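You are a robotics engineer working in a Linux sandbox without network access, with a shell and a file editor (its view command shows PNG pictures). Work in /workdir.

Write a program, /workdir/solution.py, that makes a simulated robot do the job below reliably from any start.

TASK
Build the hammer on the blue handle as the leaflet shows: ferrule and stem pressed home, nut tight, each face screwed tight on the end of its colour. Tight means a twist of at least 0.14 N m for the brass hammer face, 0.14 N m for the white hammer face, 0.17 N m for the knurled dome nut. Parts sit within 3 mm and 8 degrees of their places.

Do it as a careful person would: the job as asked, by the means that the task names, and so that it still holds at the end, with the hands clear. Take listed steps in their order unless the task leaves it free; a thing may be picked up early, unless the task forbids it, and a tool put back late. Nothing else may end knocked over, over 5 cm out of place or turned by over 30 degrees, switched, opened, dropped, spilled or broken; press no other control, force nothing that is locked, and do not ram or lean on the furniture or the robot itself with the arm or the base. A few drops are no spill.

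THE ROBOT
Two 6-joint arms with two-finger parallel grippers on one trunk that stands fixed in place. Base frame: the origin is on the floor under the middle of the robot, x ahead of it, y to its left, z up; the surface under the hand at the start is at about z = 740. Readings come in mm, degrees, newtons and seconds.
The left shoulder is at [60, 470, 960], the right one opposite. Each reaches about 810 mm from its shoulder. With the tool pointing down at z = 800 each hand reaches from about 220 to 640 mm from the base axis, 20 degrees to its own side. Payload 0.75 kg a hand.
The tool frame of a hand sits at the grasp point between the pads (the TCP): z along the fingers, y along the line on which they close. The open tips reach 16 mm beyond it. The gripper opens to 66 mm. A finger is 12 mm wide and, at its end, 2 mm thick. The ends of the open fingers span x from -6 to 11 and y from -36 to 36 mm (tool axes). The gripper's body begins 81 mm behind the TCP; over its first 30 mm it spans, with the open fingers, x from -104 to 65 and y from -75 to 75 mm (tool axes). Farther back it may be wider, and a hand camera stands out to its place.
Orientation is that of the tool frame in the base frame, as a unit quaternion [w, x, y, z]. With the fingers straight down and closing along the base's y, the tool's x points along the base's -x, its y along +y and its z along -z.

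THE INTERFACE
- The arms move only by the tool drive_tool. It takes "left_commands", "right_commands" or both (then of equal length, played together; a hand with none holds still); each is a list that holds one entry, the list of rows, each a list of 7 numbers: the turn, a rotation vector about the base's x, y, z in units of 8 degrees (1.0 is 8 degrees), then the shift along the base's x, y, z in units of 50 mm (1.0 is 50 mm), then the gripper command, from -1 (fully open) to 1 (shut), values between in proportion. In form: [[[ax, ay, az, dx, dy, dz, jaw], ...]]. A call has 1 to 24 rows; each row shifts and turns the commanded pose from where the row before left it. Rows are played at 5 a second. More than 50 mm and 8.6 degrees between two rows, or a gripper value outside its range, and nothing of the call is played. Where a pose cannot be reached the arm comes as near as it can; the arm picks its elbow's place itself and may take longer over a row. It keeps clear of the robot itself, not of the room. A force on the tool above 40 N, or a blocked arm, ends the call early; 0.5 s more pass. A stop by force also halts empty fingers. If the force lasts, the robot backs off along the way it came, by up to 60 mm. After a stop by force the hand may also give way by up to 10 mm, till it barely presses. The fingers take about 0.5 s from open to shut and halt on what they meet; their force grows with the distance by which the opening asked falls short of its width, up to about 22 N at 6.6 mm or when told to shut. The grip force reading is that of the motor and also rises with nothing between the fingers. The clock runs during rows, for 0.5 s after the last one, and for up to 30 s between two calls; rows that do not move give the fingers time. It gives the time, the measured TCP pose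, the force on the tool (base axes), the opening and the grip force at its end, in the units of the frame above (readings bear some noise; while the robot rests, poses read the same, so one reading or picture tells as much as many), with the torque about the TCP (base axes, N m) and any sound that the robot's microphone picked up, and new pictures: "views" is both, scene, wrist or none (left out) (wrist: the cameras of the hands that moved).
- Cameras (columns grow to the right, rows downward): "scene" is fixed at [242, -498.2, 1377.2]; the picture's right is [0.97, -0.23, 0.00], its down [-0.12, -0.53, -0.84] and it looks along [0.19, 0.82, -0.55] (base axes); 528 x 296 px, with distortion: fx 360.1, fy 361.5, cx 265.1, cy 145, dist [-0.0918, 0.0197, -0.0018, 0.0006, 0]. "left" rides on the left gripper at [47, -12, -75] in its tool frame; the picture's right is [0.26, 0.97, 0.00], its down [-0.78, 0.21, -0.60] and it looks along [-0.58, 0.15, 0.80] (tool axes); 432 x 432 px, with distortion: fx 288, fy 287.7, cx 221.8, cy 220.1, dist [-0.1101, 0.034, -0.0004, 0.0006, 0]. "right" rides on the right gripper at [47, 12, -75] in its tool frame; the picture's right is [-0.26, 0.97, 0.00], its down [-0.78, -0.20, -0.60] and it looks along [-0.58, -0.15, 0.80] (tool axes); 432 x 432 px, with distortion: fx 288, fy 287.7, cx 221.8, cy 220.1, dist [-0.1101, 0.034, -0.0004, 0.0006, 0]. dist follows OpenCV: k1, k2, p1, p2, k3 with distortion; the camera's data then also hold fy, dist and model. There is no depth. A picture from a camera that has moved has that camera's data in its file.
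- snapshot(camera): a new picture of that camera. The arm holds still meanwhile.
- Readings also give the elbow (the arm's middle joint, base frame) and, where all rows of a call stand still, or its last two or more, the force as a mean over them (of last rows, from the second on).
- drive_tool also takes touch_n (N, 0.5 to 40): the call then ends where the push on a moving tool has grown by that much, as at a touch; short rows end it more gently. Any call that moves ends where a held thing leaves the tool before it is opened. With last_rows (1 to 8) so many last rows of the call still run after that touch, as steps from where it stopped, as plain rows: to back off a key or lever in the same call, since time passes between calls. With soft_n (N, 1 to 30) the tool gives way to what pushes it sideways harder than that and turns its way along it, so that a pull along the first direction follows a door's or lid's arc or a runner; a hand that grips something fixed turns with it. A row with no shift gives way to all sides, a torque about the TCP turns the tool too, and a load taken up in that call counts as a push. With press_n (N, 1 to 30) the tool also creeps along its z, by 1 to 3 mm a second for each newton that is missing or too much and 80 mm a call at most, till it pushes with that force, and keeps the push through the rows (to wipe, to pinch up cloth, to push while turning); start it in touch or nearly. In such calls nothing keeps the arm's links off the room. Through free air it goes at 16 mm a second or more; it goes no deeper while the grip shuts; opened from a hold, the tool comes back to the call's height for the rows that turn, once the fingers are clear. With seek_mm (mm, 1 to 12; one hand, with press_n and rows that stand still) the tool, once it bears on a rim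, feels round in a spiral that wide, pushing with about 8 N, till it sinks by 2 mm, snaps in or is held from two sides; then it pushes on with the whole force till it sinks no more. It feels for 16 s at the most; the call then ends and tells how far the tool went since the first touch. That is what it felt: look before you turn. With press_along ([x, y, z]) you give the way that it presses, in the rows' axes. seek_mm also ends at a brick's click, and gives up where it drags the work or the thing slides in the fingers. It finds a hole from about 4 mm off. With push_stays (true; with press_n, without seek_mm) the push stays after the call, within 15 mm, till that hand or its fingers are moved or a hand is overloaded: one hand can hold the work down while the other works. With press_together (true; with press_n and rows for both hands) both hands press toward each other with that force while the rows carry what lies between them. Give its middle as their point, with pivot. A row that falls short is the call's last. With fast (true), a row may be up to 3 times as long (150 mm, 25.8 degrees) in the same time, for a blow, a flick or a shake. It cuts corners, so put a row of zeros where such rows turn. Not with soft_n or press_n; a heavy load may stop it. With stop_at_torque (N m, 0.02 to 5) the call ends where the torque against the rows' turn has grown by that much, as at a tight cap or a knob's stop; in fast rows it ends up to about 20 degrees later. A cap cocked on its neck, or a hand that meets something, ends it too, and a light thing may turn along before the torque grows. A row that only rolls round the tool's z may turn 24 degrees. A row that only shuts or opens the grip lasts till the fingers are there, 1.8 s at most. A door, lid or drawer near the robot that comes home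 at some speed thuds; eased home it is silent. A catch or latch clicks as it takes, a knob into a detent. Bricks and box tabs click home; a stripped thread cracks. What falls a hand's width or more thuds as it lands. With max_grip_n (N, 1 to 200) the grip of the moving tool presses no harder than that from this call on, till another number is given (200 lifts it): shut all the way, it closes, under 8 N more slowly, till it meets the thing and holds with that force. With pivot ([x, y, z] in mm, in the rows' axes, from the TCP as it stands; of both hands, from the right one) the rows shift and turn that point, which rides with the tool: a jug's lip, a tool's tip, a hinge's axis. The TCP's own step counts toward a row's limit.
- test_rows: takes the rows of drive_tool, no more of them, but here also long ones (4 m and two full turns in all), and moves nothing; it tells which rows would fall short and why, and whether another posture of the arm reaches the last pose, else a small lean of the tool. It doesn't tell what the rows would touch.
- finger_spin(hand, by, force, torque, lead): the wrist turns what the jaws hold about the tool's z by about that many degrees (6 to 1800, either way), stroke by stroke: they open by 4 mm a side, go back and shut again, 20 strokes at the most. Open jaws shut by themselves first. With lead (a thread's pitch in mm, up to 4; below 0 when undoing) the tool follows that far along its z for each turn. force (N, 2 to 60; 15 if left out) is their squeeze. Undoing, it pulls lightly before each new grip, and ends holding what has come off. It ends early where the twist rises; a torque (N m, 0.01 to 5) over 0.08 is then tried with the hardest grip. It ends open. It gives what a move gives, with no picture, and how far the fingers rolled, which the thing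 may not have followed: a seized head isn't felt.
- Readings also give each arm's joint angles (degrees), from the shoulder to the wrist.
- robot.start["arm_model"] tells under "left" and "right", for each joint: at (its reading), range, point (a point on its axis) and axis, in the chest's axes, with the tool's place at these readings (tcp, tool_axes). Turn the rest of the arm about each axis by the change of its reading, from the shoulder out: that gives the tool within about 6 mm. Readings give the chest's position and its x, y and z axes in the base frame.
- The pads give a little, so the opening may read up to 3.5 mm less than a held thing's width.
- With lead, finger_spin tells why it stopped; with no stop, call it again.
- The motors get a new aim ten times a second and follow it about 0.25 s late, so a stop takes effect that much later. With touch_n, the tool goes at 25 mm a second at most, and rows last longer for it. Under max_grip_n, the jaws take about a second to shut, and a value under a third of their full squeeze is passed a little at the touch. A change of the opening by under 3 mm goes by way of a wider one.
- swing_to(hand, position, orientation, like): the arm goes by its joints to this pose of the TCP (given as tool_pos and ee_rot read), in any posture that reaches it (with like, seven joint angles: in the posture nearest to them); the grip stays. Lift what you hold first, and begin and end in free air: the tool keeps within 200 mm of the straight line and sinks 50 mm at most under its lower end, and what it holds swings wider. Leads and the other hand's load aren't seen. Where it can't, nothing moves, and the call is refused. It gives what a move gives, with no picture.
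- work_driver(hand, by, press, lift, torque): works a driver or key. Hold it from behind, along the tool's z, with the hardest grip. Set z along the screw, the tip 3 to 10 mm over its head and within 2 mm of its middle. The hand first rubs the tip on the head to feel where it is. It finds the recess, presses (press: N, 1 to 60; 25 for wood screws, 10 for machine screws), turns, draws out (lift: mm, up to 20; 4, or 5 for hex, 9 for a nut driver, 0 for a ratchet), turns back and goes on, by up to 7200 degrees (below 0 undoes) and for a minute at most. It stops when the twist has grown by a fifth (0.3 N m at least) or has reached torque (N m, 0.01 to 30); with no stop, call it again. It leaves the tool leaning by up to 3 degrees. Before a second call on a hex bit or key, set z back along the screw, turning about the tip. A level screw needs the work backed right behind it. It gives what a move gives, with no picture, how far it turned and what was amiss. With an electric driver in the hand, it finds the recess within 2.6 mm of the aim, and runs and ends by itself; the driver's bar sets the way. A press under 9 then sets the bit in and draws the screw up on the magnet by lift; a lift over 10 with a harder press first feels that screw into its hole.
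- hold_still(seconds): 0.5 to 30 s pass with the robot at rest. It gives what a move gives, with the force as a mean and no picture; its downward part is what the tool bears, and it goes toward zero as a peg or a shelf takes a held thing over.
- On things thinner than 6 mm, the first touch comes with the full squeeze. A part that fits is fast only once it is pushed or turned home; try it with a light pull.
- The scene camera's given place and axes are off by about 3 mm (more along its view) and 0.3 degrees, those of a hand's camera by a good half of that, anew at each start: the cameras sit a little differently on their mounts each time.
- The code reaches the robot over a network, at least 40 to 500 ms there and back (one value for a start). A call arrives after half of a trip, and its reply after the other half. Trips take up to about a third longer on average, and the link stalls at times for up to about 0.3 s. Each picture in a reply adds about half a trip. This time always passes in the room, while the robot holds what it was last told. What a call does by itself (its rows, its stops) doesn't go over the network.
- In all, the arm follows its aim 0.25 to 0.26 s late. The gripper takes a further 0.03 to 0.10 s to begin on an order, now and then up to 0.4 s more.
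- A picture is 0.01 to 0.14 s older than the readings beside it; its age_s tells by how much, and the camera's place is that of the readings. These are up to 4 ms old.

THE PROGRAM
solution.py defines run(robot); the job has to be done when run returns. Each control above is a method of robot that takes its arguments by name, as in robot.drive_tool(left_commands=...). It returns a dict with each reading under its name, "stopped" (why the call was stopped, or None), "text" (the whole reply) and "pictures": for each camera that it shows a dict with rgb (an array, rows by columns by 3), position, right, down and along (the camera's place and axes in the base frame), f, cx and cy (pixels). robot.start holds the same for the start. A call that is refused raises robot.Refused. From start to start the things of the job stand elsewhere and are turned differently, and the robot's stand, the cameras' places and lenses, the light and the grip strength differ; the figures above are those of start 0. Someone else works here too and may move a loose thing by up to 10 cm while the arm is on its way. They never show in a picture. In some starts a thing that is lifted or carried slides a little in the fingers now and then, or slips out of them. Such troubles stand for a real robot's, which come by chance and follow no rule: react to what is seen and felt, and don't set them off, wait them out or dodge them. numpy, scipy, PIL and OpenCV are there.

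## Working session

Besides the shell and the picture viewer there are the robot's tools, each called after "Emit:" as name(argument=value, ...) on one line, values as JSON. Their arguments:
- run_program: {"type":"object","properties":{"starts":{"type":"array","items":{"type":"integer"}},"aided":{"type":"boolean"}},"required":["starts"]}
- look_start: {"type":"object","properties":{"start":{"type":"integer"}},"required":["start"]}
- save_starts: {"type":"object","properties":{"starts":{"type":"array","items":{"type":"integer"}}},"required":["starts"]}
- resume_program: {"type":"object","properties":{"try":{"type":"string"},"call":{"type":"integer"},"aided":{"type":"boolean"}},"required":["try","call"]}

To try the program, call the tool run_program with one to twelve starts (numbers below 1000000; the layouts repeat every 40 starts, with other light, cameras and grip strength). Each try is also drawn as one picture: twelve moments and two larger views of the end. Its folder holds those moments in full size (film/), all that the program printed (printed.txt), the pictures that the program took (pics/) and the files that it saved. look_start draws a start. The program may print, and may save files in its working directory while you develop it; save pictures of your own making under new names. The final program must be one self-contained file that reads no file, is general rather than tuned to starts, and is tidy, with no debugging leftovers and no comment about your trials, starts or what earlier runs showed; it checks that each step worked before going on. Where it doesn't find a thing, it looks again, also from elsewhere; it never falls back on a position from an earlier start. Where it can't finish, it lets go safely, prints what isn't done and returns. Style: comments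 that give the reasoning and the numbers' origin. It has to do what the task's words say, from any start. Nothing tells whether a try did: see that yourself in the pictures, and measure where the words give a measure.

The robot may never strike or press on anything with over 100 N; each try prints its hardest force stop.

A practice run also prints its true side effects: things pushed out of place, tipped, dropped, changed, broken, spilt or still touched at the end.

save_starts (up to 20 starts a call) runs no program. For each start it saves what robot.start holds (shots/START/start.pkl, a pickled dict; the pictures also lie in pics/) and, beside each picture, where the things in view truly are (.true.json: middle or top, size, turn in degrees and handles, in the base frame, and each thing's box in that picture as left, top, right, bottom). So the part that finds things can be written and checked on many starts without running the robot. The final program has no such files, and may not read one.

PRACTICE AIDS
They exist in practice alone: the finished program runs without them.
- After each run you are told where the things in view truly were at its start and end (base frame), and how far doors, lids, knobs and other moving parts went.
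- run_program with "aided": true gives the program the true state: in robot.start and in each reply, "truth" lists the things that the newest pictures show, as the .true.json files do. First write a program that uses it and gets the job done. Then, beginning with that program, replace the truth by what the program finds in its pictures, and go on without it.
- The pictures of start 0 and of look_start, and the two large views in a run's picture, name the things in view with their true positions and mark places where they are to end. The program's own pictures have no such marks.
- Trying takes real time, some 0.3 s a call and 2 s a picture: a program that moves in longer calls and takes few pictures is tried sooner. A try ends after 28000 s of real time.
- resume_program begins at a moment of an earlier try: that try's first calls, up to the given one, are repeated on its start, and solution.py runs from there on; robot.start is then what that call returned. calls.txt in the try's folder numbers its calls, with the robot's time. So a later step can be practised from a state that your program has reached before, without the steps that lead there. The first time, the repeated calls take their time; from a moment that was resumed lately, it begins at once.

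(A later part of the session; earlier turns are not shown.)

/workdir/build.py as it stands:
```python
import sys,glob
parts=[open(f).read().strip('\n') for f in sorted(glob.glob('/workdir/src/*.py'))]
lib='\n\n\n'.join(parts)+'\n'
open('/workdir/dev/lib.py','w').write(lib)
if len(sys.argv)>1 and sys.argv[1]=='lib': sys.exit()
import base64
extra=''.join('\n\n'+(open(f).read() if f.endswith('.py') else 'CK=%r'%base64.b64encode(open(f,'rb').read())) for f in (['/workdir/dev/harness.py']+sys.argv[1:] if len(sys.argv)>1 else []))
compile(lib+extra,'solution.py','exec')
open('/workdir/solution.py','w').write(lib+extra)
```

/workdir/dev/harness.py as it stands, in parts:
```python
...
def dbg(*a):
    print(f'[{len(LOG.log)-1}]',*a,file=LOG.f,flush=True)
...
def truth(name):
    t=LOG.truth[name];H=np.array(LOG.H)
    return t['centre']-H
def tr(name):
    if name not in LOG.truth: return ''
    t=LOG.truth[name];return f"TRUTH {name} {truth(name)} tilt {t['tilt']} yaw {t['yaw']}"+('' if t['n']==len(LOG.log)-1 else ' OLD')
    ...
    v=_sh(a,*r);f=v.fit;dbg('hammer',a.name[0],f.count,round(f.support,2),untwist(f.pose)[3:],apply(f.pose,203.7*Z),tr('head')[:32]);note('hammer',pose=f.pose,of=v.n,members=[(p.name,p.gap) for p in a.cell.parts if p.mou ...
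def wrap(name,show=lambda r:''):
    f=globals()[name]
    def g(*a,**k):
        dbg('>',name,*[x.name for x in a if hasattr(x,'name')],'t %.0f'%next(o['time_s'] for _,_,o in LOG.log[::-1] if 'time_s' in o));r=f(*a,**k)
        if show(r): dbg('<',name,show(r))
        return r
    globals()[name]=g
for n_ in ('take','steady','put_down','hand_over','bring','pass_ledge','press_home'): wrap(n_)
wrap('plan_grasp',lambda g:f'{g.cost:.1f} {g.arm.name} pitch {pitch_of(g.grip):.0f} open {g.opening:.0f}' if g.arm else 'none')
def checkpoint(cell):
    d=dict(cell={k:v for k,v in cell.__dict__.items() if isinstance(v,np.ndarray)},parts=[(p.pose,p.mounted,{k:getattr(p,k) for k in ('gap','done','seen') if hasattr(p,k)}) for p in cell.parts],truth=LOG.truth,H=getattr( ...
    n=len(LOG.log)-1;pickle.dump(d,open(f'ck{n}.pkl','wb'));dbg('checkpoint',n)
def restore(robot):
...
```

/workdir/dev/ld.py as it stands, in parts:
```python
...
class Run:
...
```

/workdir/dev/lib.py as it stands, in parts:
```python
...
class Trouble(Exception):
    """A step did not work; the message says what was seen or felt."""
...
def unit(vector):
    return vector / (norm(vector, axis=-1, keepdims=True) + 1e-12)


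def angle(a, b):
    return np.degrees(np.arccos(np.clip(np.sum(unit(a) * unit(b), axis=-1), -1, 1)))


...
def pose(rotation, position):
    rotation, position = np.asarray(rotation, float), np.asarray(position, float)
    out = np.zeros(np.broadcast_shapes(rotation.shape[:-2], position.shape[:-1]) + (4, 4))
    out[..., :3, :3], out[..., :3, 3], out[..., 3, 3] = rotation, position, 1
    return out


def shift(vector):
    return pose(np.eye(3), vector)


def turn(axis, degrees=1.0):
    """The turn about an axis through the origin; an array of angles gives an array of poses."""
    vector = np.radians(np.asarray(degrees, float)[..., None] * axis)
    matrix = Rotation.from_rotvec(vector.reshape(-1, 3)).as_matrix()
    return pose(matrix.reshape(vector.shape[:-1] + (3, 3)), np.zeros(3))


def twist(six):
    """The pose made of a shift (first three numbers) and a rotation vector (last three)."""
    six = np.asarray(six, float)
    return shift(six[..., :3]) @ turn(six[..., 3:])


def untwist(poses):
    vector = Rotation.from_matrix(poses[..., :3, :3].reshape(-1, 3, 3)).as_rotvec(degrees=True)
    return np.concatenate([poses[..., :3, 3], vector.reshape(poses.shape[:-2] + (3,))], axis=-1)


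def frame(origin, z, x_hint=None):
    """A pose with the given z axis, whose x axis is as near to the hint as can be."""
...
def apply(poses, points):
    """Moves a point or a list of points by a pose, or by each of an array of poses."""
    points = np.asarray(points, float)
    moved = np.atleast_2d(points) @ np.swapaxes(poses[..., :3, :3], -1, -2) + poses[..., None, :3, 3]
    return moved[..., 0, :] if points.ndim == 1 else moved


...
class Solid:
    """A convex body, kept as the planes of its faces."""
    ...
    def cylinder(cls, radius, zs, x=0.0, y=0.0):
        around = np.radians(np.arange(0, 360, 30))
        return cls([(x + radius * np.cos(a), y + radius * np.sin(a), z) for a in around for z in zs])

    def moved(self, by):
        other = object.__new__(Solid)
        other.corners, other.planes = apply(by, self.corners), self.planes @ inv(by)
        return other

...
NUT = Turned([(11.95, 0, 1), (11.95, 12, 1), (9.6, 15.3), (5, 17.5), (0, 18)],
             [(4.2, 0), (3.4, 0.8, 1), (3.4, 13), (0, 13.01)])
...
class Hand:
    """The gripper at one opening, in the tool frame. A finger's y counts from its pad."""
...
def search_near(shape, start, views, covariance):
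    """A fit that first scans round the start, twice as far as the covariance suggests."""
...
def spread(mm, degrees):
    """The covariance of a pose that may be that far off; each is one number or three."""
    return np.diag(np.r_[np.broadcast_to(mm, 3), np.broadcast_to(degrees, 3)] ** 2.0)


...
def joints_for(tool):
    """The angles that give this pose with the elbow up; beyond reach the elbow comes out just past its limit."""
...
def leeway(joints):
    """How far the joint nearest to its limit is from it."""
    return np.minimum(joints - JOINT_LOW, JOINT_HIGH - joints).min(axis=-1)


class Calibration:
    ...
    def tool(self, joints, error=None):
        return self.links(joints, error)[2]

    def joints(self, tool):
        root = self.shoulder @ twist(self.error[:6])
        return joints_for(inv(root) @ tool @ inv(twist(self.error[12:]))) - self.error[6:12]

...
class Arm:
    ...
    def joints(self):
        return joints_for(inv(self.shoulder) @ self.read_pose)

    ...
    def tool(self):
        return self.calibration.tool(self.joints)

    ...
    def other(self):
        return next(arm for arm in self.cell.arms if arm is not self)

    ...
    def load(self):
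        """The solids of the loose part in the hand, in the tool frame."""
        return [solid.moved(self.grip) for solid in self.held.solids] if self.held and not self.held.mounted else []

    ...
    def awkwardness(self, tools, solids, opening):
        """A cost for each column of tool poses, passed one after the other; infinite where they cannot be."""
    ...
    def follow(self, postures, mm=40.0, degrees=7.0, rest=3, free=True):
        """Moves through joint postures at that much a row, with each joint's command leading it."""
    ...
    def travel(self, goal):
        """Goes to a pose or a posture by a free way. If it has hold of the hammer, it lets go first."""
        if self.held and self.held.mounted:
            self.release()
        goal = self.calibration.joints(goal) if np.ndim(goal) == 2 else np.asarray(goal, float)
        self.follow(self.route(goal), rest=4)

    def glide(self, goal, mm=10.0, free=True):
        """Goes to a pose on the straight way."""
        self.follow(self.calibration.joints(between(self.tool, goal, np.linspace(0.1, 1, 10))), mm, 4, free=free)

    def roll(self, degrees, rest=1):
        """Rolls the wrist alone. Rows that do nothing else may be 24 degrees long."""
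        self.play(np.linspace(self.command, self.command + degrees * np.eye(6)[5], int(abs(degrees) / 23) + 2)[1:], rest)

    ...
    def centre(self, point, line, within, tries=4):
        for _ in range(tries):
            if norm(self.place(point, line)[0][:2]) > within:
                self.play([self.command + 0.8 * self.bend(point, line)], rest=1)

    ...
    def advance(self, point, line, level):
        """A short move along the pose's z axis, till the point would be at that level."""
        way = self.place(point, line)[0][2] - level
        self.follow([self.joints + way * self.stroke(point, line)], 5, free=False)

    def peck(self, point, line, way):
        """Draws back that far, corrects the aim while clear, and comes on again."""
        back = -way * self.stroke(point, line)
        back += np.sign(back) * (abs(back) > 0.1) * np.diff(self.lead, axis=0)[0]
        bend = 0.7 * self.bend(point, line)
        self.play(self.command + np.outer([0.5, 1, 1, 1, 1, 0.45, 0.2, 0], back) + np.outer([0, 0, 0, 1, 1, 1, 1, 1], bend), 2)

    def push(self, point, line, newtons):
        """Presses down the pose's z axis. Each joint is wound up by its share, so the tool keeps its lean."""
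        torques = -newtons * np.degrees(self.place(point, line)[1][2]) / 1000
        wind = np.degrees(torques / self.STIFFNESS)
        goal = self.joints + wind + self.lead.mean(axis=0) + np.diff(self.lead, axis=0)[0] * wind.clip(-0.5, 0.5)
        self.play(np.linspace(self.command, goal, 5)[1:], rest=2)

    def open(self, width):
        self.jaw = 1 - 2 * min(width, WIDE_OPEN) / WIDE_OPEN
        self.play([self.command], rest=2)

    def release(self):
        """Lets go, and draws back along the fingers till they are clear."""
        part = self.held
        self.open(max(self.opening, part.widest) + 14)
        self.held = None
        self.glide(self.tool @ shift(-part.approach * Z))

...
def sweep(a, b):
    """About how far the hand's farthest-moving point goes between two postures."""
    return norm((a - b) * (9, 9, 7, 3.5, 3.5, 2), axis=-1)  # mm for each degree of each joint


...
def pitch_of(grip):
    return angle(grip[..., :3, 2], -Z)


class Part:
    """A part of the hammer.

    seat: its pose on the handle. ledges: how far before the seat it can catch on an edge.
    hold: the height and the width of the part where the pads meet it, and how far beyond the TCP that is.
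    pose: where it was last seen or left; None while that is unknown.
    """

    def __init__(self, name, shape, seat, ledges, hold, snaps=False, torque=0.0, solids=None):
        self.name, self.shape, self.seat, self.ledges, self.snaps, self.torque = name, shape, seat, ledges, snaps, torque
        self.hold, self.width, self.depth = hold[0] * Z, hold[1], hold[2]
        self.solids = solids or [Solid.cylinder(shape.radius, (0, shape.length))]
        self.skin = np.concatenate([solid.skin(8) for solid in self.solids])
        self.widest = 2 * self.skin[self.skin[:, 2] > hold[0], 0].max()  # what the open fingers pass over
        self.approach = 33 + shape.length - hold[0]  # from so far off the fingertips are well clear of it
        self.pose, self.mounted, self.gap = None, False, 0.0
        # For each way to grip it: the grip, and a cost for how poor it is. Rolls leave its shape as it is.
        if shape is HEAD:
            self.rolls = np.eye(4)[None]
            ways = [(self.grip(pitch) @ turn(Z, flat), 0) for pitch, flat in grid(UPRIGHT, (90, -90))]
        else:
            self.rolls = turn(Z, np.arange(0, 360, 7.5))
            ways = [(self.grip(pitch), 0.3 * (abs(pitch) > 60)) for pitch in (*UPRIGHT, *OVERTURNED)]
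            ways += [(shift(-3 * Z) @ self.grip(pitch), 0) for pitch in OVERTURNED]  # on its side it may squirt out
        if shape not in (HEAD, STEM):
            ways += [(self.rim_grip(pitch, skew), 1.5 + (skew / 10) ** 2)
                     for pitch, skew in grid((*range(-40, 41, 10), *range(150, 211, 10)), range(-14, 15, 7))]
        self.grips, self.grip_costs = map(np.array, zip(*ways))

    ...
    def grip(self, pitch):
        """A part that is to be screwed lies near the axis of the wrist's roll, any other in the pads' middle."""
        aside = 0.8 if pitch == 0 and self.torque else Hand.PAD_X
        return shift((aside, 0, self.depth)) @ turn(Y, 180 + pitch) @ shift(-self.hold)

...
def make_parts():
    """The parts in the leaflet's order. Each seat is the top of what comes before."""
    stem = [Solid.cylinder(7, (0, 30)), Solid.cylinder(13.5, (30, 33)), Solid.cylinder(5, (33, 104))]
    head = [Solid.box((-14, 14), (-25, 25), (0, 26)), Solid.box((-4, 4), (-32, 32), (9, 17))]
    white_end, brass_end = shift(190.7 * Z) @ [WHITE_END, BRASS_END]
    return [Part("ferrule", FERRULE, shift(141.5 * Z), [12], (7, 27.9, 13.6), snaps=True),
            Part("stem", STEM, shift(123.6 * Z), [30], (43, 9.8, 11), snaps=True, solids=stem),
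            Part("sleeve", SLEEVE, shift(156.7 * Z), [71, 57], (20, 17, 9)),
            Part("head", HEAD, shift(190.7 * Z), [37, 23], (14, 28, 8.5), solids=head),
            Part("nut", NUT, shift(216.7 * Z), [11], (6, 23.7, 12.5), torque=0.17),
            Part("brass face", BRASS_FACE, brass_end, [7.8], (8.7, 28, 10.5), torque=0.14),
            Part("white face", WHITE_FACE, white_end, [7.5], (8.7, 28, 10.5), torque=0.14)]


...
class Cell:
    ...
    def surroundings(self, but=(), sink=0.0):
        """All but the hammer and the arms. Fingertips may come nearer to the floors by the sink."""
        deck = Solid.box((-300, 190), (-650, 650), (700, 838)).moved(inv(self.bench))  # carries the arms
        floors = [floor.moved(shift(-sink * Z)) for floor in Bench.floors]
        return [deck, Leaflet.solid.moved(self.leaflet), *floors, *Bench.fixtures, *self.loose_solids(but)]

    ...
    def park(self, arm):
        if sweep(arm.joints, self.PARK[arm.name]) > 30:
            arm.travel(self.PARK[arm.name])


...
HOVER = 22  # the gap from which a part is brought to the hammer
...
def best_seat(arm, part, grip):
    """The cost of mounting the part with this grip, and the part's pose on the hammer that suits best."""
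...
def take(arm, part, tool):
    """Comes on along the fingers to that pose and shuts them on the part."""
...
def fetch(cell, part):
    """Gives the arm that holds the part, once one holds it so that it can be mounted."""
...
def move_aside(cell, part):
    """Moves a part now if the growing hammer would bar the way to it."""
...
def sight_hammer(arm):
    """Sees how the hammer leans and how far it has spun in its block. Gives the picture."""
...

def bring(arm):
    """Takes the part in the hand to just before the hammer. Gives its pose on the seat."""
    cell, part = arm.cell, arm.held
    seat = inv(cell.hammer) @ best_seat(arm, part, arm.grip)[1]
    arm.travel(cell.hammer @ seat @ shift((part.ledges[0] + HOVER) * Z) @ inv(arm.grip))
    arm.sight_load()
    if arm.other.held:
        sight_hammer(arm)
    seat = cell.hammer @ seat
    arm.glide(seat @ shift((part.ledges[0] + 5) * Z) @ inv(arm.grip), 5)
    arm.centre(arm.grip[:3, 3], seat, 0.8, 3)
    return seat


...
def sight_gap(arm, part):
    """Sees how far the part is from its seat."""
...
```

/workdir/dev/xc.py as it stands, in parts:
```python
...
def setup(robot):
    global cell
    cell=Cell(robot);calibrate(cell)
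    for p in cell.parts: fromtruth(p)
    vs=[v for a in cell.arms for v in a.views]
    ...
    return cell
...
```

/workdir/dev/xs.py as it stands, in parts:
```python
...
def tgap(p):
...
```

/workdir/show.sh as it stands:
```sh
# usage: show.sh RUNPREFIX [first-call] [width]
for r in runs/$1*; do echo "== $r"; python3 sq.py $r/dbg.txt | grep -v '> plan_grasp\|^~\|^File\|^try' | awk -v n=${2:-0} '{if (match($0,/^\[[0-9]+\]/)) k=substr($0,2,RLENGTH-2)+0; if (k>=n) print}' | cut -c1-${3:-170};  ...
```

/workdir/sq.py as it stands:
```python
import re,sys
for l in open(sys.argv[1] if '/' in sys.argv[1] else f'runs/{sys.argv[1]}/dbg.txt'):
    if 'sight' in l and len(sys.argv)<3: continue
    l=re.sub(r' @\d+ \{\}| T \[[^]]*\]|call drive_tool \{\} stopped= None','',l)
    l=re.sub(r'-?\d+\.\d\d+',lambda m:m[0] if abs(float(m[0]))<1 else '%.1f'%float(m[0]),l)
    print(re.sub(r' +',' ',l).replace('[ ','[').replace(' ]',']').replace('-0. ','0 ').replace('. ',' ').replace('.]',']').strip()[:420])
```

```bash
cd /workdir && bash show.sh 040 0 200 | grep -v ' sight '
```

```text
== runs/040_start23
[0] > bring left t 363
[2] inhand left at [3.5 0.27 12.9] pitch 19.9 w 22.7 58 0.84 centre [-1.0 -2.1 256.4] tilt 0.2 TRUTH nut [-1 -2 256] tilt 0 yaw 140.0
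[3] hammer l 454 0.65 [0.2 -0.07 -2.8] [-0.42 0.16 203.8] TRUTH head [0 0 204] tilt
[8] l w 22.7 26.9 F [10.7 -9 1.4] res -0.069 J6 -11 foot [0.71 0 17.7] rel [0.71 0 17.7] TRUE [0 1 243] [0 1 204] gap 17.0 tilt 0
[10] adv l w 22.7 26.9 F [-1.3 2.6 3.1] res -0.109 J6 -11 foot [0.22 0.25 8.2] rel [0.38 0.13 8.3] TRUE [0 1 233] [-1 1 204] gap 7.0 tilt 0
[11] cen l w 22.7 26.9 F [-1.3 2.6 3.1] res -0.109 J6 -11 foot [0.22 0.25 8.2] rel [0.38 0.13 8.3] TRUE [0 1 233] [-1 1 204] gap 7.0 tilt 0
[11] twirl 60.0
[13] roll l w 22.7 26.9 F [-15.4 10.9 -6.1] res 0.073 J6 54 foot [-0.18 0.32 8.2] rel [0.19 0.11 8.3] TRUE [0 1 233] [-1 1 204] gap 7.0 tilt 0
[15] pull 4 l w 22.7 26.9 F [12.5 -10.9 -1] res 0.103 J6 54 foot [-0.11 0.48 8.1] rel [0 0.27 8.1] TRUE [0 1 233] [0 1 204] gap 7.0 tilt 0
[17] pull 7 l w 22.7 26.9 F [15.4 -13 1] res 0.092 J6 54 foot [0.66 1.3 8.3] rel [0.77 1.4 8.2] TRUE [0 2 233] [0 2 204] gap 7.0 tilt 1
[19] pull 10 l w 22.7 26.9 F [3.9 -4.7 -5.9] res 0.120 J6 54 foot [0.56 1.8 8.4] rel [0.73 1.4 8.2] TRUE [0 3 234] [0 2 204] gap 8.0 tilt 1
[21] pull 14 l w 22.7 26.9 F [20.2 -15.9 -2.2] res -0.049 J6 54 foot [0.62 2.3 8.9] rel [0.74 1.6 8.1] TRUE [0 3 234] [-1 3 205] gap 7.0 tilt 1
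[23] rest l w 22.7 26.9 F [11.4 -10 2.8] res -0.001 J6 55 foot [0.72 2.5 8.3] rel [0.94 1.5 8.2] TRUE [0 3 233] [-1 3 204] gap 7.0 tilt 1
```

```bash
cd /workdir
cat > src/k_screwing.py <<'E'
# ------------------------------------------------------------------------------------ screwing
# The handle spins freely in its block, so one hand steadies the hammer while the other turns.

FULL_ROLL = 160
# Fingers that slip round a part which is home walk off it within some 100 degrees.
SHORT_ROLL = 35


def spin_posture(arm, part):
    """The posture with the wrist's axis through the part, and its lean: as much as the arm's reach calls for."""
    place = arm.cell.hammer @ part.place
    point, axis, leans = apply(place, part.hold), place[:3, 2], np.arange(0, 25, 0.5)
    hinge = unit(np.cross(axis, arm.calibration.shoulder[:3, 3] - point))
    tools = shift(point) @ turn(hinge, leans) @ frame(0 * Z, -axis) @ shift(-part.depth * Z)
    postures = arm.calibration.joints(tools @ twist(arm.calibration.error[12:])) * (1, 1, 1, 1, 1, 0)
    first = np.argmax(leeway(postures) > 0)
    return postures[first], leans[first]


def steady(arm, hold, part):
    """Takes hold of the hammer, clear of the room that the other hand sweeps as it turns the part."""
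    cell, opening = arm.cell, hold.width + 24
    if arm.held is hold:
        return
    work = arm.other.calibration.tool(spin_posture(arm.other, part)[0])
    room = [Solid.cylinder(*size).moved(work) for size in ((55, (-70, -5)), (85, (-92, -68)), (118, (-170, -92)))]
    tools = cell.hammer @ hold.seat @ inv(hold.grips)
    costs = arm.awkwardness(np.array([tools @ shift(-back * Z) for back in (hold.approach, 30, 0)]),
                            cell.surroundings() + room, opening)
    if not np.isfinite(costs.min()):
        raise Trouble(f"the {arm.name} hand cannot get at the {hold.name}")
    arm.travel(tools[costs.argmin()] @ shift(-hold.approach * Z))
    arm.open(opening)
    sight_hammer(arm)
    # Fingers that shut on the flats a little askew bring the head back in line with the arms.
    hold.pose = cell.hammer @ turn(Z, -untwist(cell.hammer)[5].clip(-10, 10)) @ hold.seat
    take(arm, hold, hold.pose @ inv(hold.grips[costs.argmin()]))
    cell.hammer = hold.pose @ inv(hold.seat)


def first_turn(arm, seat):
    """Turns the part about its own axis as far as the arm can: by the wrist alone, unless the hand leans."""
    if pitch_of(arm.grip) < 9:
        arm.roll(FULL_ROLL - arm.command[5])
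    else:
        postures = arm.calibration.joints(seat @ turn(Z, -np.arange(0, 200, 5)) @ inv(seat) @ arm.tool)
        arm.follow(postures[np.cumprod(leeway(postures) > -2) > 0], free=False)


def start_thread(arm):
    """Sets the part on the plain tip of its thread and turns it, till a light pull no longer takes it off."""
    cell, part = arm.cell, arm.held
    for count in range(8):
        seat = bring(arm) @ shift([*cell.random.normal(0, min(0.4 * count, 1.2), 2), 0])
        foot, start = arm.grip[:3, 3], arm.joints[5]
        arm.advance(foot, seat, part.ledges[0] - 5)
        arm.centre(foot, seat, 0.8, 2)
        for _ in range(3):
            if arm.place(foot, seat)[0][2] > part.ledges[0] - 1:
                arm.peck(foot, seat, 8)
        arm.push(foot, seat, 2.5)
        first_turn(arm, seat)
        part.gap = part.thread - part.lead * (arm.joints[5] - start) / 360
        # The steadying hand yields too, so the pull is judged by the distance between the hands.
        before = apply(inv(arm.other.tool) @ arm.tool, foot)
        arm.advance(foot, seat, part.thread + 10)
        if norm(apply(inv(arm.other.tool) @ arm.tool, foot) - before) < 3:
            arm.push(foot, seat, 0)
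            part.mounted = True
            return
        arm.glide(seat @ shift((part.ledges[0] + HOVER) * Z) @ inv(seat) @ arm.tool)
    raise Trouble(f"the {part.name} does not take on its thread")


def regrip(arm, part, roll, aside):
    """Lets go of the part, rolls the wrist back to that angle, and grips it again where it is seen."""
    cell, tips, level = arm.cell, np.array([aside, 0, Hand.TIP]), max(part.gap + 3, 4.5)
    posture = np.r_[spin_posture(arm, part)[0][:5], roll]
    if arm.held is part:
        arm.open(part.width + 14)
        arm.centre(Hand.TIP * Z, cell.hammer @ part.seat, 3)
        arm.roll(roll - arm.command[5])
    else:
        arm.travel(arm.calibration.tool(posture) @ shift(-part.approach * Z))
        arm.open(part.width + 14)
        sight_hammer(arm)
        arm.held, posture = part, np.r_[spin_posture(arm, part)[0][:5], roll]
    if sweep(arm.joints, posture) > 40:
        arm.glide(arm.calibration.tool(posture) @ shift(-3 * Z), 5)
    sight_hammer(arm)
    seat = cell.hammer @ part.seat
    for _ in range(3):
        if abs(arm.place(tips, seat)[0][2] - level) > 1.5:
            arm.advance(tips, seat, level)
        arm.centre(tips, seat, 1.0, 2)
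    arm.open(0)
    if abs(arm.opening - part.width) > 4:
        raise Trouble(f"the {arm.name} hand shut to {arm.opening:.0f} mm on the {part.name}")


def run_down(arm, nut):
    """Turns the nut till it clamps the head. The stem then creeps round in the handle, and the head shows it."""
    cell, closed = arm.cell, 0
    for _ in range(60):
        # A hand that leans rides up and down on the nut as it rolls, which also calls for short strokes.
        reach = SHORT_ROLL if nut.gap < 1.8 else 50 if spin_posture(arm, nut)[1] > 5 else FULL_ROLL
        before = cell.hammer
        regrip(arm, nut, -reach, 1.5)
        nut.gap = (nut.gap + sight_gap(cell, nut, [arm.views[-1]])[0]) / 2
        closed += nut.gap < 0.6
        if closed > 6 or closed > 1 and untwist(inv(before) @ cell.hammer)[5] < -3:
            return
        try:
            arm.roll(2 * reach)
        except Stopped:
            if nut.gap < 1.8:
                return
        nut.gap = max(nut.gap - nut.lead * reach / 180, 0)
    raise Trouble("the nut does not come down")


def tighten(arm, part, reach, grips):
    """Turns the part till the torque has risen by its measure and a quarter more. Tells whether it has.

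    The readings hold the friction of wrist and thread, so the rise counts from what they read while it runs.
    """
    running, best = [], 0.0
    for _ in range(grips):
        regrip(arm, part, -reach, 2.0)
        strained = 0
        while arm.command[5] < reach - 15 and strained < 7:
            # Once home, the torque grows by 0.01 N m a degree.
            step = 6 if strained else 20
            arm.roll(step, rest=0)
            part.gap = max(part.gap - part.lead * step / 360, 0)
            dbg('res %.3f'%arm.resistance,'%.0f'%arm.joints[5],arm.opening)
            rise = arm.resistance - np.median(running or [arm.resistance])
            best, strained = max(best, rise), (strained + 1) * (rise > 0.07)
            if rise > 1.25 * part.torque:
                return True
            if not strained:
                running.append(arm.resistance)
    return best > part.torque
E
```

```text
(no output)
```

```bash
cd /workdir && python3 - <<'E'
from dev.ed import sub
s=open('src/k_screwing.py').read();s=s[:s.index('def tighten')]+'''def tighten(arm, part, grips):
    """Turns the part in small steps while it feels the torque. Tells whether the part has proved tight."""
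    reach = SHORT_ROLL if part.shape is NUT else FULL_ROLL
    idle, peaks = [], []
    for _ in range(grips):
        step, slow_steps, peak = 6, 6, 0.0
        regrip(arm, part, -reach, 2.0, idle)
        while arm.command[5] + step < reach + 5 and peak < 2 * part.torque and (slow_steps or peak < part.torque):
            arm.roll(step, rest=0)
            part.gap = max(part.gap - part.lead * step / 360, 0)
            torque = arm.resistance - np.percentile(idle, 70)
            dbg('net %.3f'%torque,'%.3f'%arm.resistance,'%.0f'%arm.joints[5],arm.opening)
            # Once the part is home the torque grows by 0.01 N m a degree, till the fingers slip near 0.3 N m.
            slow_steps = 4 if torque >= part.torque > peak else max(slow_steps - 1, 0)
            step, peak = 6 if slow_steps else 20, max(peak, torque)
        peaks.append(peak / part.torque)
        # The thread's own friction is in the reading too, so the measure has to be passed well and repeatedly.
        if any(len(peaks) >= times and min(peaks[-times:]) >= factor for times, factor in ((2, 1.9), (3, 1.5), (5, 1.15))):
            return True
    return False


def screw_on(cell, part):
    """The left arm is the one that reaches over the hammer; each face is turned by the arm on its side."""
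    is_nut = part.shape is NUT
    if part.mounted:
        arm = cell.arms[0 if is_nut or (cell.hammer @ part.seat)[1, 2] > 0 else 1]
    else:
        arm = fetch(cell, part)
        cell.park(arm.other)
        arm.travel(best_seat(arm, part, arm.grip)[1] @ shift((part.ledges[0] + HOVER) * Z) @ inv(arm.grip))
        steady(arm.other, cell.handle if is_nut else cell.flats, part)
        start_thread(arm)
    if is_nut:
        steady(arm.other, cell.handle, part)
        run_down(arm, part)
        arm.release()
    steady(arm.other, cell.flats, part)
    tight = tighten(arm, part, 7 if is_nut else 14)
    arm.release()
    cell.park(arm.other)
    return tight
'''
open('src/k_screwing.py','w').write(s)
sub('k','''def regrip(arm, part, roll, aside):
    """Lets go of the part, rolls the wrist back to that angle, and grips it again where it is seen."""''','''def regrip(arm, part, roll, aside, idle=None):
    """Lets go of the part, rolls the wrist back to that angle, and grips it again where it is seen.

    To the list idle it adds what the torque reads while the wrist rolls forward with nothing in the hand.
    """''')
sub('k','''    sight_hammer(arm)
    seat = cell.hammer @ part.seat
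''','''    for _ in range(0 if idle is None or len(idle) > 5 else 3):
        arm.roll(4, rest=0)
        idle.append(arm.resistance)
    sight_hammer(arm)
    seat = cell.hammer @ part.seat
''')
sub('j','''def bring(arm):''','''def sight_gap(cell, part, views):
    """How far the part is seen to be from its seat, and how well it is seen."""
    fit = search_near(part.shape, cell.hammer @ part.place, views, spread((0.1, 0.1, 3), 0.1))
    return part.gap + fit.move[2], fit.support


def bring(arm):''')
sub('f','snaps=False, torque=0.0, solids=None):','snaps=False, screw=(0, 0, 0), solids=None):')
sub('f','''        self.name, self.shape, self.seat, self.ledges, self.snaps, self.torque = name, shape, seat, ledges, snaps, torque
''','''        self.name, self.shape, self.seat, self.ledges, self.snaps = name, shape, seat, ledges, snaps
        self.thread, self.lead, self.torque = screw
''')
sub('f','''    pose: where it was''','''    screw: how far before the seat its thread takes, that thread's lead, and the torque that counts as tight.
    pose: where it was''')
sub('f','[11], (6, 23.7, 12.5), torque=0.17','[10.6], (6, 23.7, 12.5), screw=(8, 1.25, 0.17)')
sub('f','[7.8], (8.7, 28, 10.5), torque=0.14','[7.8], (8.7, 28, 10.5), screw=(4.6, 1.25, 0.14)')
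sub('f','[7.5], (8.7, 28, 10.5), torque=0.14','[7.5], (8.7, 28, 10.5), screw=(5.5, 1.0, 0.14)')
sub('dev/harness.py',"('take','steady',","('take','steady','start_thread','first_turn','run_down','tighten',")
sub('dev/harness.py',"def wrap(name","""def tgap(p): return norm(truth(p.name)-truth('head'))-(33 if 'face' in p.name else 22) if p.name in LOG.truth and 'head' in LOG.truth else -1
_rg=regrip
def regrip(a,p,*r):
    _rg(a,p,*r);dbg('regrip',p.name,'gap %.1f true %.1f'%(p.gap,tgap(p)),'tips',a.place(np.array([r[1],0,16.1]),a.cell.hammer@p.seat)[0],'lean %.1f'%angle(-a.tool[:3,2],(a.cell.hammer@p.seat)[:3,2]),'w',a.opening,a.other.opening,'J6',r[0])
def wrap(name""")
E
cat > dev/x14.py <<'E'
def main(robot):
    if 'CK' in globals(): cell=restore(robot)
    else:
        cell=setup(robot)
        for p in cell.parts[1:]: move_aside(cell,p)
    for p in cell.parts:
        if p.mounted: continue
        dbg('DONE',(screw_on if p.torque else slide_on)(cell,p),tr(p.name));checkpoint(cell)
    for a in cell.arms: cell.park(a)
E
python3 build.py dev/xc.py dev/x14.py
```

```text
(no output)
```

Emit:
run_program(starts=[37,23,0], aided=true)

```text
start 37: the program ran to its end; ended at 178 s after 96 calls; force stops 0; side effects: none; picture: runs/041_start37/film.png
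truly, at the start (base frame, mm): copper neck sleeve middle [407.0, -118.0, 771.0], turned -12.0 degrees; black hammer head middle [477.0, -30.0, 775.0], turned 107.0 degrees; hammer ferrule middle [307.0, 6.0, 760.0], turned -69.0 degrees; steel hammer stem middle [478.0, 319.0, 806.0], turned 113.0 degrees; knurled dome nut middle [347.0, 157.0, 763.0], turned -10.0 degrees; brass hammer face middle [391.0, 251.0, 763.0], turned -37.0 degrees; white hammer face middle [312.0, 57.0, 763.0], turned 55.0 degrees; drilled hammer handle middle [435.0, 105.0, 833.0], turned -90.0 degrees; steel holding block middle [435.0, 105.0, 772.0], turned -90.0 degrees; hammer parts board middle [425.0, 105.0, 761.0], turned -90.0 degrees; orange tin lid middle [350.0, -198.0, 747.0], turned -90.0 degrees; hammer leaflet middle [679.0, 112.0, 875.0], turned -90.0 degrees; small wax tin middle [350.0, -285.0, 758.0], turned -90.0 degrees; orange tin lid middle [440.0, -198.0, 747.0], turned -90.0 degrees; yellow duster middle [393.0, 537.0, 761.0], its own corners [[438.0, 429.0, 741.0], [432.0, 508.0, 741.0], [341.0, 626.0, 743.0], [391.0, 446.0, 750.0]], 19% lying open; small wax tin middle [440.0, -285.0, 758.0], turned -90.0 degrees
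truly, at the end (base frame, mm): copper neck sleeve middle [407.0, -118.0, 771.0], turned -12.0 degrees; black hammer head middle [477.0, -30.0, 775.0], turned 105.0 degrees; steel hammer stem middle [435.0, 105.0, 929.0], turned 12.0 degrees; knurled dome nut middle [347.0, 157.0, 763.0], turned -10.0 degrees; brass hammer face middle [391.0, 251.0, 763.0], turned -37.0 degrees; white hammer face middle [312.0, 57.0, 763.0], turned 55.0 degrees; orange tin lid middle [350.0, -198.0, 747.0], turned -90.0 degrees; orange tin lid middle [440.0, -198.0, 747.0], turned -90.0 degrees; small wax tin middle [350.0, -285.0, 758.0], turned -90.0 degrees; small wax tin middle [440.0, -285.0, 758.0], turned -90.0 degrees; drilled hammer handle middle [435.0, 105.0, 833.0], turned -90.0 degrees; steel holding block middle [435.0, 105.0, 772.0], turned -90.0 degrees; hammer parts board middle [425.0, 105.0, 761.0], turned -90.0 degrees; brown polish stand middle [540.0, -306.0, 755.0], turned -90.0 degrees; polish bottle middle [350.0, -365.0, 783.0], turned -90.0 degrees; polish bottle middle [440.0, -365.0, 783.0], turned -90.0 degrees
<run_path>.Trouble: the left hand stopped 6 mm short of the sleeve
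calls 97 real 108 cpu 6

start 23: the program ran to its end; ended at 216 s after 119 calls; force stops 0; side effects: none; picture: runs/041_start23/film.png
truly, at the start (base frame, mm): copper neck sleeve middle [357.0, 197.0, 771.0], turned 178.0 degrees; black hammer head middle [527.0, -80.0, 775.0], turned 110.0 degrees; hammer ferrule middle [479.0, 139.0, 760.0], turned 161.0 degrees; steel hammer stem middle [577.0, 152.0, 806.0], turned -47.0 degrees; knurled dome nut middle [559.0, -141.0, 763.0], turned 115.0 degrees; brass hammer face middle [453.0, -87.0, 763.0], turned 100.0 degrees; white hammer face middle [370.0, 92.0, 763.0], turned 65.0 degrees; drilled hammer handle middle [485.0, 55.0, 833.0], turned -90.0 degrees; steel holding block middle [485.0, 55.0, 772.0], turned -90.0 degrees; hammer parts board middle [475.0, 55.0, 761.0], turned -90.0 degrees; orange tin lid middle [400.0, -248.0, 747.0], turned -90.0 degrees; yellow duster middle [442.0, 487.0, 761.0], its own corners [[488.0, 379.0, 741.0], [482.0, 458.0, 741.0], [391.0, 576.0, 743.0], [441.0, 396.0, 750.0]], 19% lying open; hammer leaflet middle [725.0, 46.0, 875.0], turned -93.0 degrees; orange tin lid middle [490.0, -248.0, 747.0], turned -90.0 degrees; small wax tin middle [400.0, -335.0, 758.0], turned -90.0 degrees
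truly, at the end (base frame, mm): copper neck sleeve middle [485.0, 55.0, 928.0], turned 58.0 degrees; black hammer head middle [380.0, 17.0, 767.0], turned 98.0 degrees; hammer ferrule middle [485.0, 55.0, 901.0], turned 161.0 degrees; steel hammer stem middle [485.0, 55.0, 929.0], turned -61.0 degrees; knurled dome nut middle [559.0, -141.0, 763.0], turned 115.0 degrees; brass hammer face middle [453.0, -87.0, 763.0], turned 100.0 degrees; white hammer face middle [370.0, 92.0, 763.0], turned 65.0 degrees; drilled hammer handle middle [485.0, 55.0, 833.0], turned -90.0 degrees; steel holding block middle [485.0, 55.0, 772.0], turned -90.0 degrees; hammer parts board middle [475.0, 55.0, 761.0], turned -90.0 degrees; orange tin lid middle [400.0, -248.0, 747.0], turned -90.0 degrees; orange tin lid middle [490.0, -248.0, 747.0], turned -90.0 degrees; hammer leaflet middle [725.0, 46.0, 875.0], turned -93.0 degrees; small wax tin middle [400.0, -335.0, 758.0], turned -90.0 degrees; yellow duster middle [442.0, 487.0, 761.0], its own corners [[488.0, 379.0, 741.0], [482.0, 458.0, 741.0], [391.0, 576.0, 743.0], [441.0, 396.0, 750.0]], 19% lying open; small wax tin middle [490.0, -335.0, 758.0], turned -90.0 degrees
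<run_path>.Stopped: stopped in row 11 (right hand): the held thing left the tool; the commanded pose is now the measured one
calls 120 real 142 cpu 7

start 0: the program ran to its end; ended at 502 s after 276 calls; force stops 0; side effects: hammer handle is still touched; picture: runs/041_start0/film.png
truly, at the start (base frame, mm): copper neck sleeve middle [576.0, 296.0, 771.0], turned -90.0 degrees; black hammer head middle [527.0, 20.0, 775.0], turned 107.0 degrees; hammer ferrule middle [368.0, 256.0, 760.0], turned 151.0 degrees; steel hammer stem middle [400.0, 416.0, 792.0], turned 1.0 degrees; knurled dome nut middle [457.0, 253.0, 763.0], turned -106.0 degrees; brass hammer face middle [370.0, 327.0, 763.0], turned 31.0 degrees; white hammer face middle [455.0, -12.0, 763.0], turned -172.0 degrees; drilled hammer handle middle [485.0, 155.0, 833.0], turned -90.0 degrees; orange tin lid middle [400.0, -148.0, 747.0], turned -90.0 degrees; steel holding block middle [485.0, 155.0, 772.0], turned -90.0 degrees; hammer parts board middle [475.0, 155.0, 761.0], turned -90.0 degrees; orange tin lid middle [490.0, -148.0, 747.0], turned -90.0 degrees; small wax tin middle [400.0, -235.0, 758.0], turned -90.0 degrees; polish bottle middle [400.0, -315.0, 783.0], turned -90.0 degrees; yellow duster middle [442.0, 587.0, 761.0], its own corners [[488.0, 479.0, 741.0], [482.0, 558.0, 741.0], [391.0, 676.0, 743.0], [440.0, 496.0, 750.0]], 19% lying open
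truly, at the end (base frame, mm): copper neck sleeve middle [486.0, 155.0, 928.0], turned -95.0 degrees; black hammer head middle [487.0, 155.0, 958.0], turned -145.0 degrees; hammer ferrule middle [486.0, 155.0, 901.0], turned 135.0 degrees; steel hammer stem middle [486.0, 155.0, 929.0], turned -134.0 degrees; knurled dome nut middle [487.0, 155.0, 980.0], turned -120.0 degrees; brass hammer face middle [370.0, 327.0, 763.0], turned 31.0 degrees; white hammer face middle [455.0, -12.0, 763.0], turned -172.0 degrees; drilled hammer handle middle [486.0, 155.0, 834.0], turned -90.0 degrees; steel holding block middle [485.0, 155.0, 772.0], turned -90.0 degrees; hammer parts board middle [475.0, 155.0, 761.0], turned -90.0 degrees; hammer leaflet middle [719.0, 146.0, 875.0], turned -90.0 degrees; orange tin lid middle [490.0, -148.0, 747.0], turned -90.0 degrees; brown polish stand middle [590.0, -256.0, 755.0], turned -90.0 degrees; pink cloth middle [686.0, 534.0, 764.0], its own corners [[691.0, 641.0, 741.0], [680.0, 548.0, 741.0], [623.0, 496.0, 782.0], [669.0, 601.0, 751.0]], 23% lying open
<run_path>.Trouble: the right hand cannot get at the head
calls 277 real 537 cpu 20
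```

```bash
cd /workdir && bash show.sh 041_start37 82 170 | grep -v ' sight ' | head -14;  bash show.sh 041_start23 100 170 | grep -v ' sight '| head -12; bash show.sh 041_start0 150 150 | grep -v ' sight ' | head -60
```

```text
== runs/041_start37
[83] DONE None TRUTH stem [0 0 175] tilt 0 yaw 12.0
[83] checkpoint 83
[83] < plan_grasp 2.2 left pitch 30 open 41
[86] seen sleeve [0.19 -0.64 0 0.06 0.02 0] 0.8518505040205341
[86] > take left sleeve t 165
[96] Traceback (most recent call last):
dbg('DONE',(screw_on if p.torque else slide_on)(cell,p),tr(p.name));checkpoint(cell)
arm = fetch(cell, part)
arm = holder_of(cell, part) or pick(cell, part)
take(arm, part, part.pose @ inv(grip))
dbg('>',name,*[x.name for x in a if hasattr(x,'name')],'t %.0f'%next(o['time_s'] for _,_,o in LOG.log[::-1] if 'time_s' in o));r=f(*a,**k)
raise Trouble(f"the {arm.name} hand {found} the {part.name}")
<run_path>.Trouble: the left hand stopped 6 mm short of the sleeve
== runs/041_start23
[103] DONE None TRUTH sleeve [0 0 174] tilt 0 yaw 58.0
[103] checkpoint 103
[103] < plan_grasp 5.1 right pitch 20 open 46
[107] seen head [-0.18 -0.24 0 0 -0.04 -0.03] 0.7815709098246291
[107] > take right head t 198
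[118] inhand right at [3 -0.08 6.3] pitch 19.7 w 27.7 254 0.8 centre [37.1 -138.2 54.0] tilt 1.3 TRUTH head [37 -138 53] tilt 89 yaw -142.0
[118] > put_down right t 212
[119] call drive_tool {} stopped= stopped in row 11 (right hand): the held thing left the tool; the commanded pose is now the measured one stopped in row 11 (right hand):
[119] Traceback (most recent call last):
dbg('DONE',(screw_on if p.torque else slide_on)(cell,p),tr(p.name));checkpoint(cell)
arm = fetch(cell, part)
== runs/041_start0
[151] seen nut [0.32 -0.52 0 0.01 0.01 0] 0.7362164301645826
[151] > take left nut t 290
[161] inhand left at [3.6 0.32 14.7] pitch 9.3 w 23.0 53 0.9 centre [33.3 77.0 56.3] tilt 0.8 TRUTH nut [34 77 57] tilt 0 yaw -106.0
[162] > steady right handle nut t 309
[166] hammer r 523 0.72 [0.71 -0.48 -0.58] [-2.8 -2.0 203.8] TRUTH head [-1 0 204] tilt
[166] > take right handle t 317
[178] > start_thread left t 335
[178] > bring left t 335
[180] inhand left at [4.4 0.09 13.4] pitch 13.8 w 23.0 45 0.91 centre [-2.2 -2.1 263.9] tilt 4.4 TRUTH nut [-2 -2 263] tilt 2 yaw -91.0
[181] hammer l 202 0.71 [0.24 -0.32 0.89] [-0.22 -1.2 203.7] TRUTH head [0 -1 204] tilt
[184] > first_turn left t 343
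[187] > steady right handle nut t 351
[187] > run_down left nut t 351
[192] hammer l 417 0.7 [-0.32 -0.03 0.63] [-0.74 0.41 203.7] TRUTH head [-1 1 204] tilt
[199] regrip nut gap 7.7 true 7.0 tips [-0.17 0.46 11.8] lean 1.7 w 23.0 27.2 J6 -160
[203] hammer l 405 0.71 [-0.36 -0.17 0.36] [-0.92 0.43 203.7] TRUTH head [-1 1 204] tilt
[207] regrip nut gap 6.6 true 6.0 tips [0.77 -0.25 8.1] lean 2.5 w 22.9 27.2 J6 -160
[211] hammer l 395 0.57 [-0.17 -0.24 25.0] [-0.41 0.62 203.7] TRUTH head [0 1 204] tilt
[215] regrip nut gap 5.3 true 5.0 tips [-0.06 0.78 9.9] lean 2.7 w 23.0 27.2 J6 -160
[220] hammer l 392 0.65 [-0.04 0.14 24.8] [-0.59 0.71 203.7] TRUTH head [0 1 204] tilt
[227] regrip nut gap 4.4 true 4.0 tips [0.18 0.28 5.3] lean 2.7 w 23.0 27.2 J6 -160
[231] hammer l 402 0.6 [0.13 0.23 24.4] [0.49 0.25 203.7] TRUTH head [1 0 204] tilt
[232] regrip nut gap 3.2 true 3.0 tips [-0.18 -0.07 4.8] lean 2.7 w 22.7 27.2 J6 -160
[236] hammer l 331 0.65 [0.07 0.12 50.4] [0.38 -0.35 203.7] TRUTH head [1 0 204] tilt
[237] regrip nut gap 2.1 true 2.0 tips [-0.04 0.4 4.7] lean 2.6 w 23.0 27.2 J6 -160
[241] hammer l 427 0.66 [0.24 0.44 54.4] [1.4 -0.26 203.8] TRUTH head [1 0 204] tilt
[246] regrip nut gap 1.1 true 1.0 tips [0.21 -1.3 5.4] lean 2.8 w 23.0 27.2 J6 -35
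[250] hammer l 452 0.67 [0.1 0.07 54.5] [1.3 -0.31 203.8] TRUTH head [2 0 204] tilt
[255] regrip nut gap 0.9 true 0.0 tips [-1.1 -1.4 1.9] lean 2.3 w 25.0 27.2 J6 -35
[260] hammer l 451 0.64 [0.39 0.19 38.0] [2.3 -0.83 203.7] TRUTH head [2 -1 204] tilt
[263] regrip nut gap 0.7 true 0.0 tips [0.27 -0.07 4.1] lean 2.8 w 22.9 27.2 J6 -35
[267] hammer l 452 0.67 [0.09 0.8 33.0] [3.0 -0.08 203.7] TRUTH head [3 0 204] tilt
[269] regrip nut gap 0.4 true 0.0 tips [-0.2 0.05 6.1] lean 3.7 w 23.2 27.2 J6 -35
[273] hammer l 469 0.68 [-0.17 0.59 27.9] [2.2 0.23 203.8] TRUTH head [2 0 204] tilt
[274] regrip nut gap 0.2 true 0.0 tips [0.13 0.16 6.0] lean 3.6 w 23.2 27.2 J6 -35
[276] > steady right head nut t 502
[276] Traceback (most recent call last):
dbg('DONE',(screw_on if p.torque else slide_on)(cell,p),tr(p.name));checkpoint(cell)
steady(arm.other, cell.flats, part)
dbg('>',name,*[x.name for x in a if hasattr(x,'name')],'t %.0f'%next(o['time_s'] for _,_,o in LOG.log[::-1] if 'time_s' in o));r=f(*a,**k)
raise Trouble(f"the {arm.name} hand cannot get at the {hold.name}")
<run_path>.Trouble: the right hand cannot get at the head
```

```bash
cd /workdir && cat > dev/jt.py <<'E'
import sys; sys.path.insert(0,'/workdir')
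from dev.ld import *
r=Run(sys.argv[1]);arm=sys.argv[2];a,b=map(int,sys.argv[3:5])
s=r.log[0][2];am=s.get('arm_model') or pickle.load(open('/workdir/shots/0/start.pkl','rb'))['arm_model'];sh=shift(np.array(s['chest position'])+am[arm]['point'][1]);q0=None
for n in range(a,b):
    k,kw,o=r.log[n]
    if arm+'_tool_pos' not in o or k=='snapshot': continue
    P=pose(Rotation.from_quat(np.roll(o[arm+'_ee_rot'],-1)).as_matrix(),o[arm+'_tool_pos']);q=joints_for(inv(sh)@P)
    rows=np.array(kw.get(arm+'_commands',[[[0]*7]])[0])
    if q0 is not None: print(n,k[:2],len(rows),'cmd',np.round(rows[:,3:6].sum(0)*50,1),'mv',np.round(P[:3,3]-p0,1),'dq',np.round(q-q0,1),'w',o[arm+'_gripper_width'],'Fz',o[arm+'_ft_force'][2])
    else: print(q)
    q0=q;p0=P[:3,3]
E
python3 dev/jt.py 041_start0 left 199 232 | tr -s ' '; python3 dev/jt.py 041_start37 left 85 96 | tr -s ' '
```

```text
[ -36.79 35.66 48.85 -0.38 94.15 -160.2 ]
200 dr 15 cmd [0. 0. 0.] mv [-1.2 -1.3 0.7] dq [ -0.2 0.1 -0.2 0. 0.3 319.3] w 23.0 Fz 5.5
201 dr 3 cmd [0. 0. 0.] mv [ 0.2 -0.2 0. ] dq [-0. -0. 0. 0.1 -0.1 0.1] w 38.2 Fz 2.2
202 dr 15 cmd [0. 0. 0.] mv [-1.4 0.3 3.5] dq [ 0. -0. -0.6 -0.2 0.9 -318.8] w 38.2 Fz -3.6
204 dr 5 cmd [ 1. -0.8 -13.5] mv [ 1.5 -0.5 -7.3] dq [ 0. 0.7 0.1 0. -0.4 -0.1] w 38.2 Fz -0.8
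205 dr 2 cmd [0.7 0.9 0. ] mv [ 0.2 -0.3 -0.7] dq [-0. 0.4 -0.5 0.1 0.4 0.1] w 38.2 Fz -4.8
206 dr 2 cmd [0.6 1.1 0. ] mv [1.1 1.4 0. ] dq [ 0. -0. 0.1 0.5 -0.1 -0. ] w 38.2 Fz 0.2
207 dr 3 cmd [0. 0. 0.] mv [ 0.4 -0.3 0. ] dq [-0. 0. -0.1 0. -0.1 -0. ] w 22.9 Fz 4.8
208 dr 15 cmd [0. 0. 0.] mv [-0.7 -1. -1.1] dq [ -0.1 -0.1 0.3 -0. -0.3 319.5] w 22.7 Fz 0.2
209 dr 3 cmd [0. 0. 0.] mv [-0.6 0.8 1. ] dq [ 0. 0. -0.2 -0. 0.5 0. ] w 37.6 Fz -1.9
210 dr 15 cmd [0. 0. 0.] mv [-0.3 -1.1 -1.4] dq [ -0.2 0. 0.3 0.1 -0.3 -319.4] w 37.6 Fz 2.1
212 dr 4 cmd [-0.9 0.7 11.8] mv [-0.1 0.3 2.4] dq [ 0. -0.3 -0. 0. 0. 0. ] w 37.6 Fz 0.0
213 dr 2 cmd [1. 1. 0.] mv [0. 0.2 0.3] dq [ 0. -0. -0. -0. 0. 0.] w 37.6 Fz -1.7
214 dr 2 cmd [1. 0.8 0. ] mv [0.6 1.5 0.4] dq [-0. -0. 0. 0.5 0.1 -0.1] w 37.6 Fz -2.8
215 dr 3 cmd [0. 0. 0.] mv [0.3 0.2 0.2] dq [ 0. -0.1 0.1 0. -0.1 0. ] w 23.0 Fz 0.2
216 dr 15 cmd [0. 0. 0.] mv [-0.7 -1.6 -0.2] dq [ -0.2 -0.2 0.4 0.1 -0.5 319.2] w 23.0 Fz -0.5
217 dr 3 cmd [0. 0. 0.] mv [-0.6 1.9 0.3] dq [ 0.1 -0.1 0.1 0.2 0.4 -0. ] w 38.0 Fz -4.5
218 dr 2 cmd [ 1.9 -1.8 0.2] mv [ 3.4 -2.4 0.4] dq [ 0.1 0.1 -0.2 -0.2 -1. 0.1] w 38.0 Fz 0.8
219 dr 15 cmd [0. 0. 0.] mv [0.5 0.5 3.1] dq [ 0.1 0. -0.6 -0.1 0.5 -319. ] w 38.0 Fz -3.8
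221 dr 5 cmd [ 1.1 -0.8 -15.4] mv [ 0.8 0.1 -5.2] dq [ 0. 0.2 0.7 0.1 -0.7 -0.1] w 38.0 Fz 2.6
222 dr 2 cmd [-2.4 0.7 -0.1] mv [-2.6 1.9 -3.7] dq [-0. 0.3 0.2 0. 0.8 -0.1] w 38.0 Fz -3.6
223 dr 2 cmd [-0.3 -0.8 0. ] mv [-1.1 -1. -0.1] dq [-0. 0.1 -0.2 -0.4 0.2 -0. ] w 38.0 Fz -2.3
224 dr 4 cmd [-1.2 0.9 17. ] mv [-1. -0.1 3.3] dq [ 0. -0.2 -0.3 -0.2 0.5 -0.2] w 38.0 Fz -4.6
225 dr 2 cmd [1.3 0.1 0.1] mv [ 2.1 -0.2 2.2] dq [-0. -0.1 -0.3 0.3 -0.3 0. ] w 38.0 Fz -0.3
226 dr 4 cmd [ 1.2 -0.9 -16.3] mv [-0.1 0.3 -4.7] dq [ 0. -0.1 1.1 -0. -0.9 0. ] w 38.0 Fz 3.2
227 dr 3 cmd [0. 0. 0.] mv [-0.3 0.3 -0.1] dq [ 0. -0. 0. -0. 0.1 0. ] w 23.0 Fz -0.1
228 dr 15 cmd [0. 0. 0.] mv [ 1.5 -3.2 -0.2] dq [ -0.1 0.6 -1. -0.1 0.1 319.4] w 23.2 Fz 7.3
229 dr 3 cmd [0. 0. 0.] mv [ 0. 0.1 -0.1] dq [-0. 0.1 -0.2 0. 0.2 0.5] w 38.2 Fz 1.9
230 dr 15 cmd [0. 0. 0.] mv [-0.9 2. -0.2] dq [ 0.1 -0. 0.1 0. 0.4 -319.3] w 38.2 Fz -2.2
[-63.36 52.11 57.76 13.43 41.51 153.45]
87 dr 6 cmd [ 15.1 -7.3 -16.5] mv [ 9.6 -6.9 -24.6] dq [ 0.6 5.2 -5.6 -0.7 0.7 1.4] w 41.6 Fz 2.1
88 dr 2 cmd [ 1.7 -1.7 1.5] mv [ 1.8 -2.5 2.2] dq [ 0. 0.1 -0.4 0.3 -0.5 0. ] w 41.6 Fz 3.4
89 dr 7 cmd [ 6.3 -6.3 -17.5] mv [ 6.1 -7. -18.3] dq [ 0.1 5. -6.7 -0.3 2.4 0.4] w 41.6 Fz 3.3
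90 dr 2 cmd [1. 0. 0.4] mv [ 1.2 -2. 1. ] dq [ 0. 0.1 -0.2 -0. -0.6 0.1] w 41.6 Fz 1.9
91 dr 2 cmd [ 0.2 1.5 -0.6] mv [ 0.5 3.6 -1.2] dq [ 0. -0. 0. 0.5 1. 0.2] w 41.6 Fz 2.6
92 dr 4 cmd [-2. 0.8 -9.3] mv [-0.8 -0.6 -5. ] dq [-0. 0.6 -0.2 -0.3 -0.4 -0. ] w 41.6 Fz 3.4
93 dr 2 cmd [ 1.5 -1.9 1.5] mv [ 0.2 -0.1 -3.2] dq [-0. 0.3 0. 0.2 -0.4 -0.2] w 41.6 Fz 3.9
94 dr 2 cmd [ 2. -2.6 2.1] mv [ 3.1 -3.4 1.6] dq [ 0. 0.2 -0.3 0.7 -1.3 0. ] w 41.6 Fz 4.1
95 dr 3 cmd [0. 0. 0.] mv [0.2 0. 0. ] dq [ 0. 0. -0.1 -0. 0. 0. ] w 41.6 Fz 3.0
```

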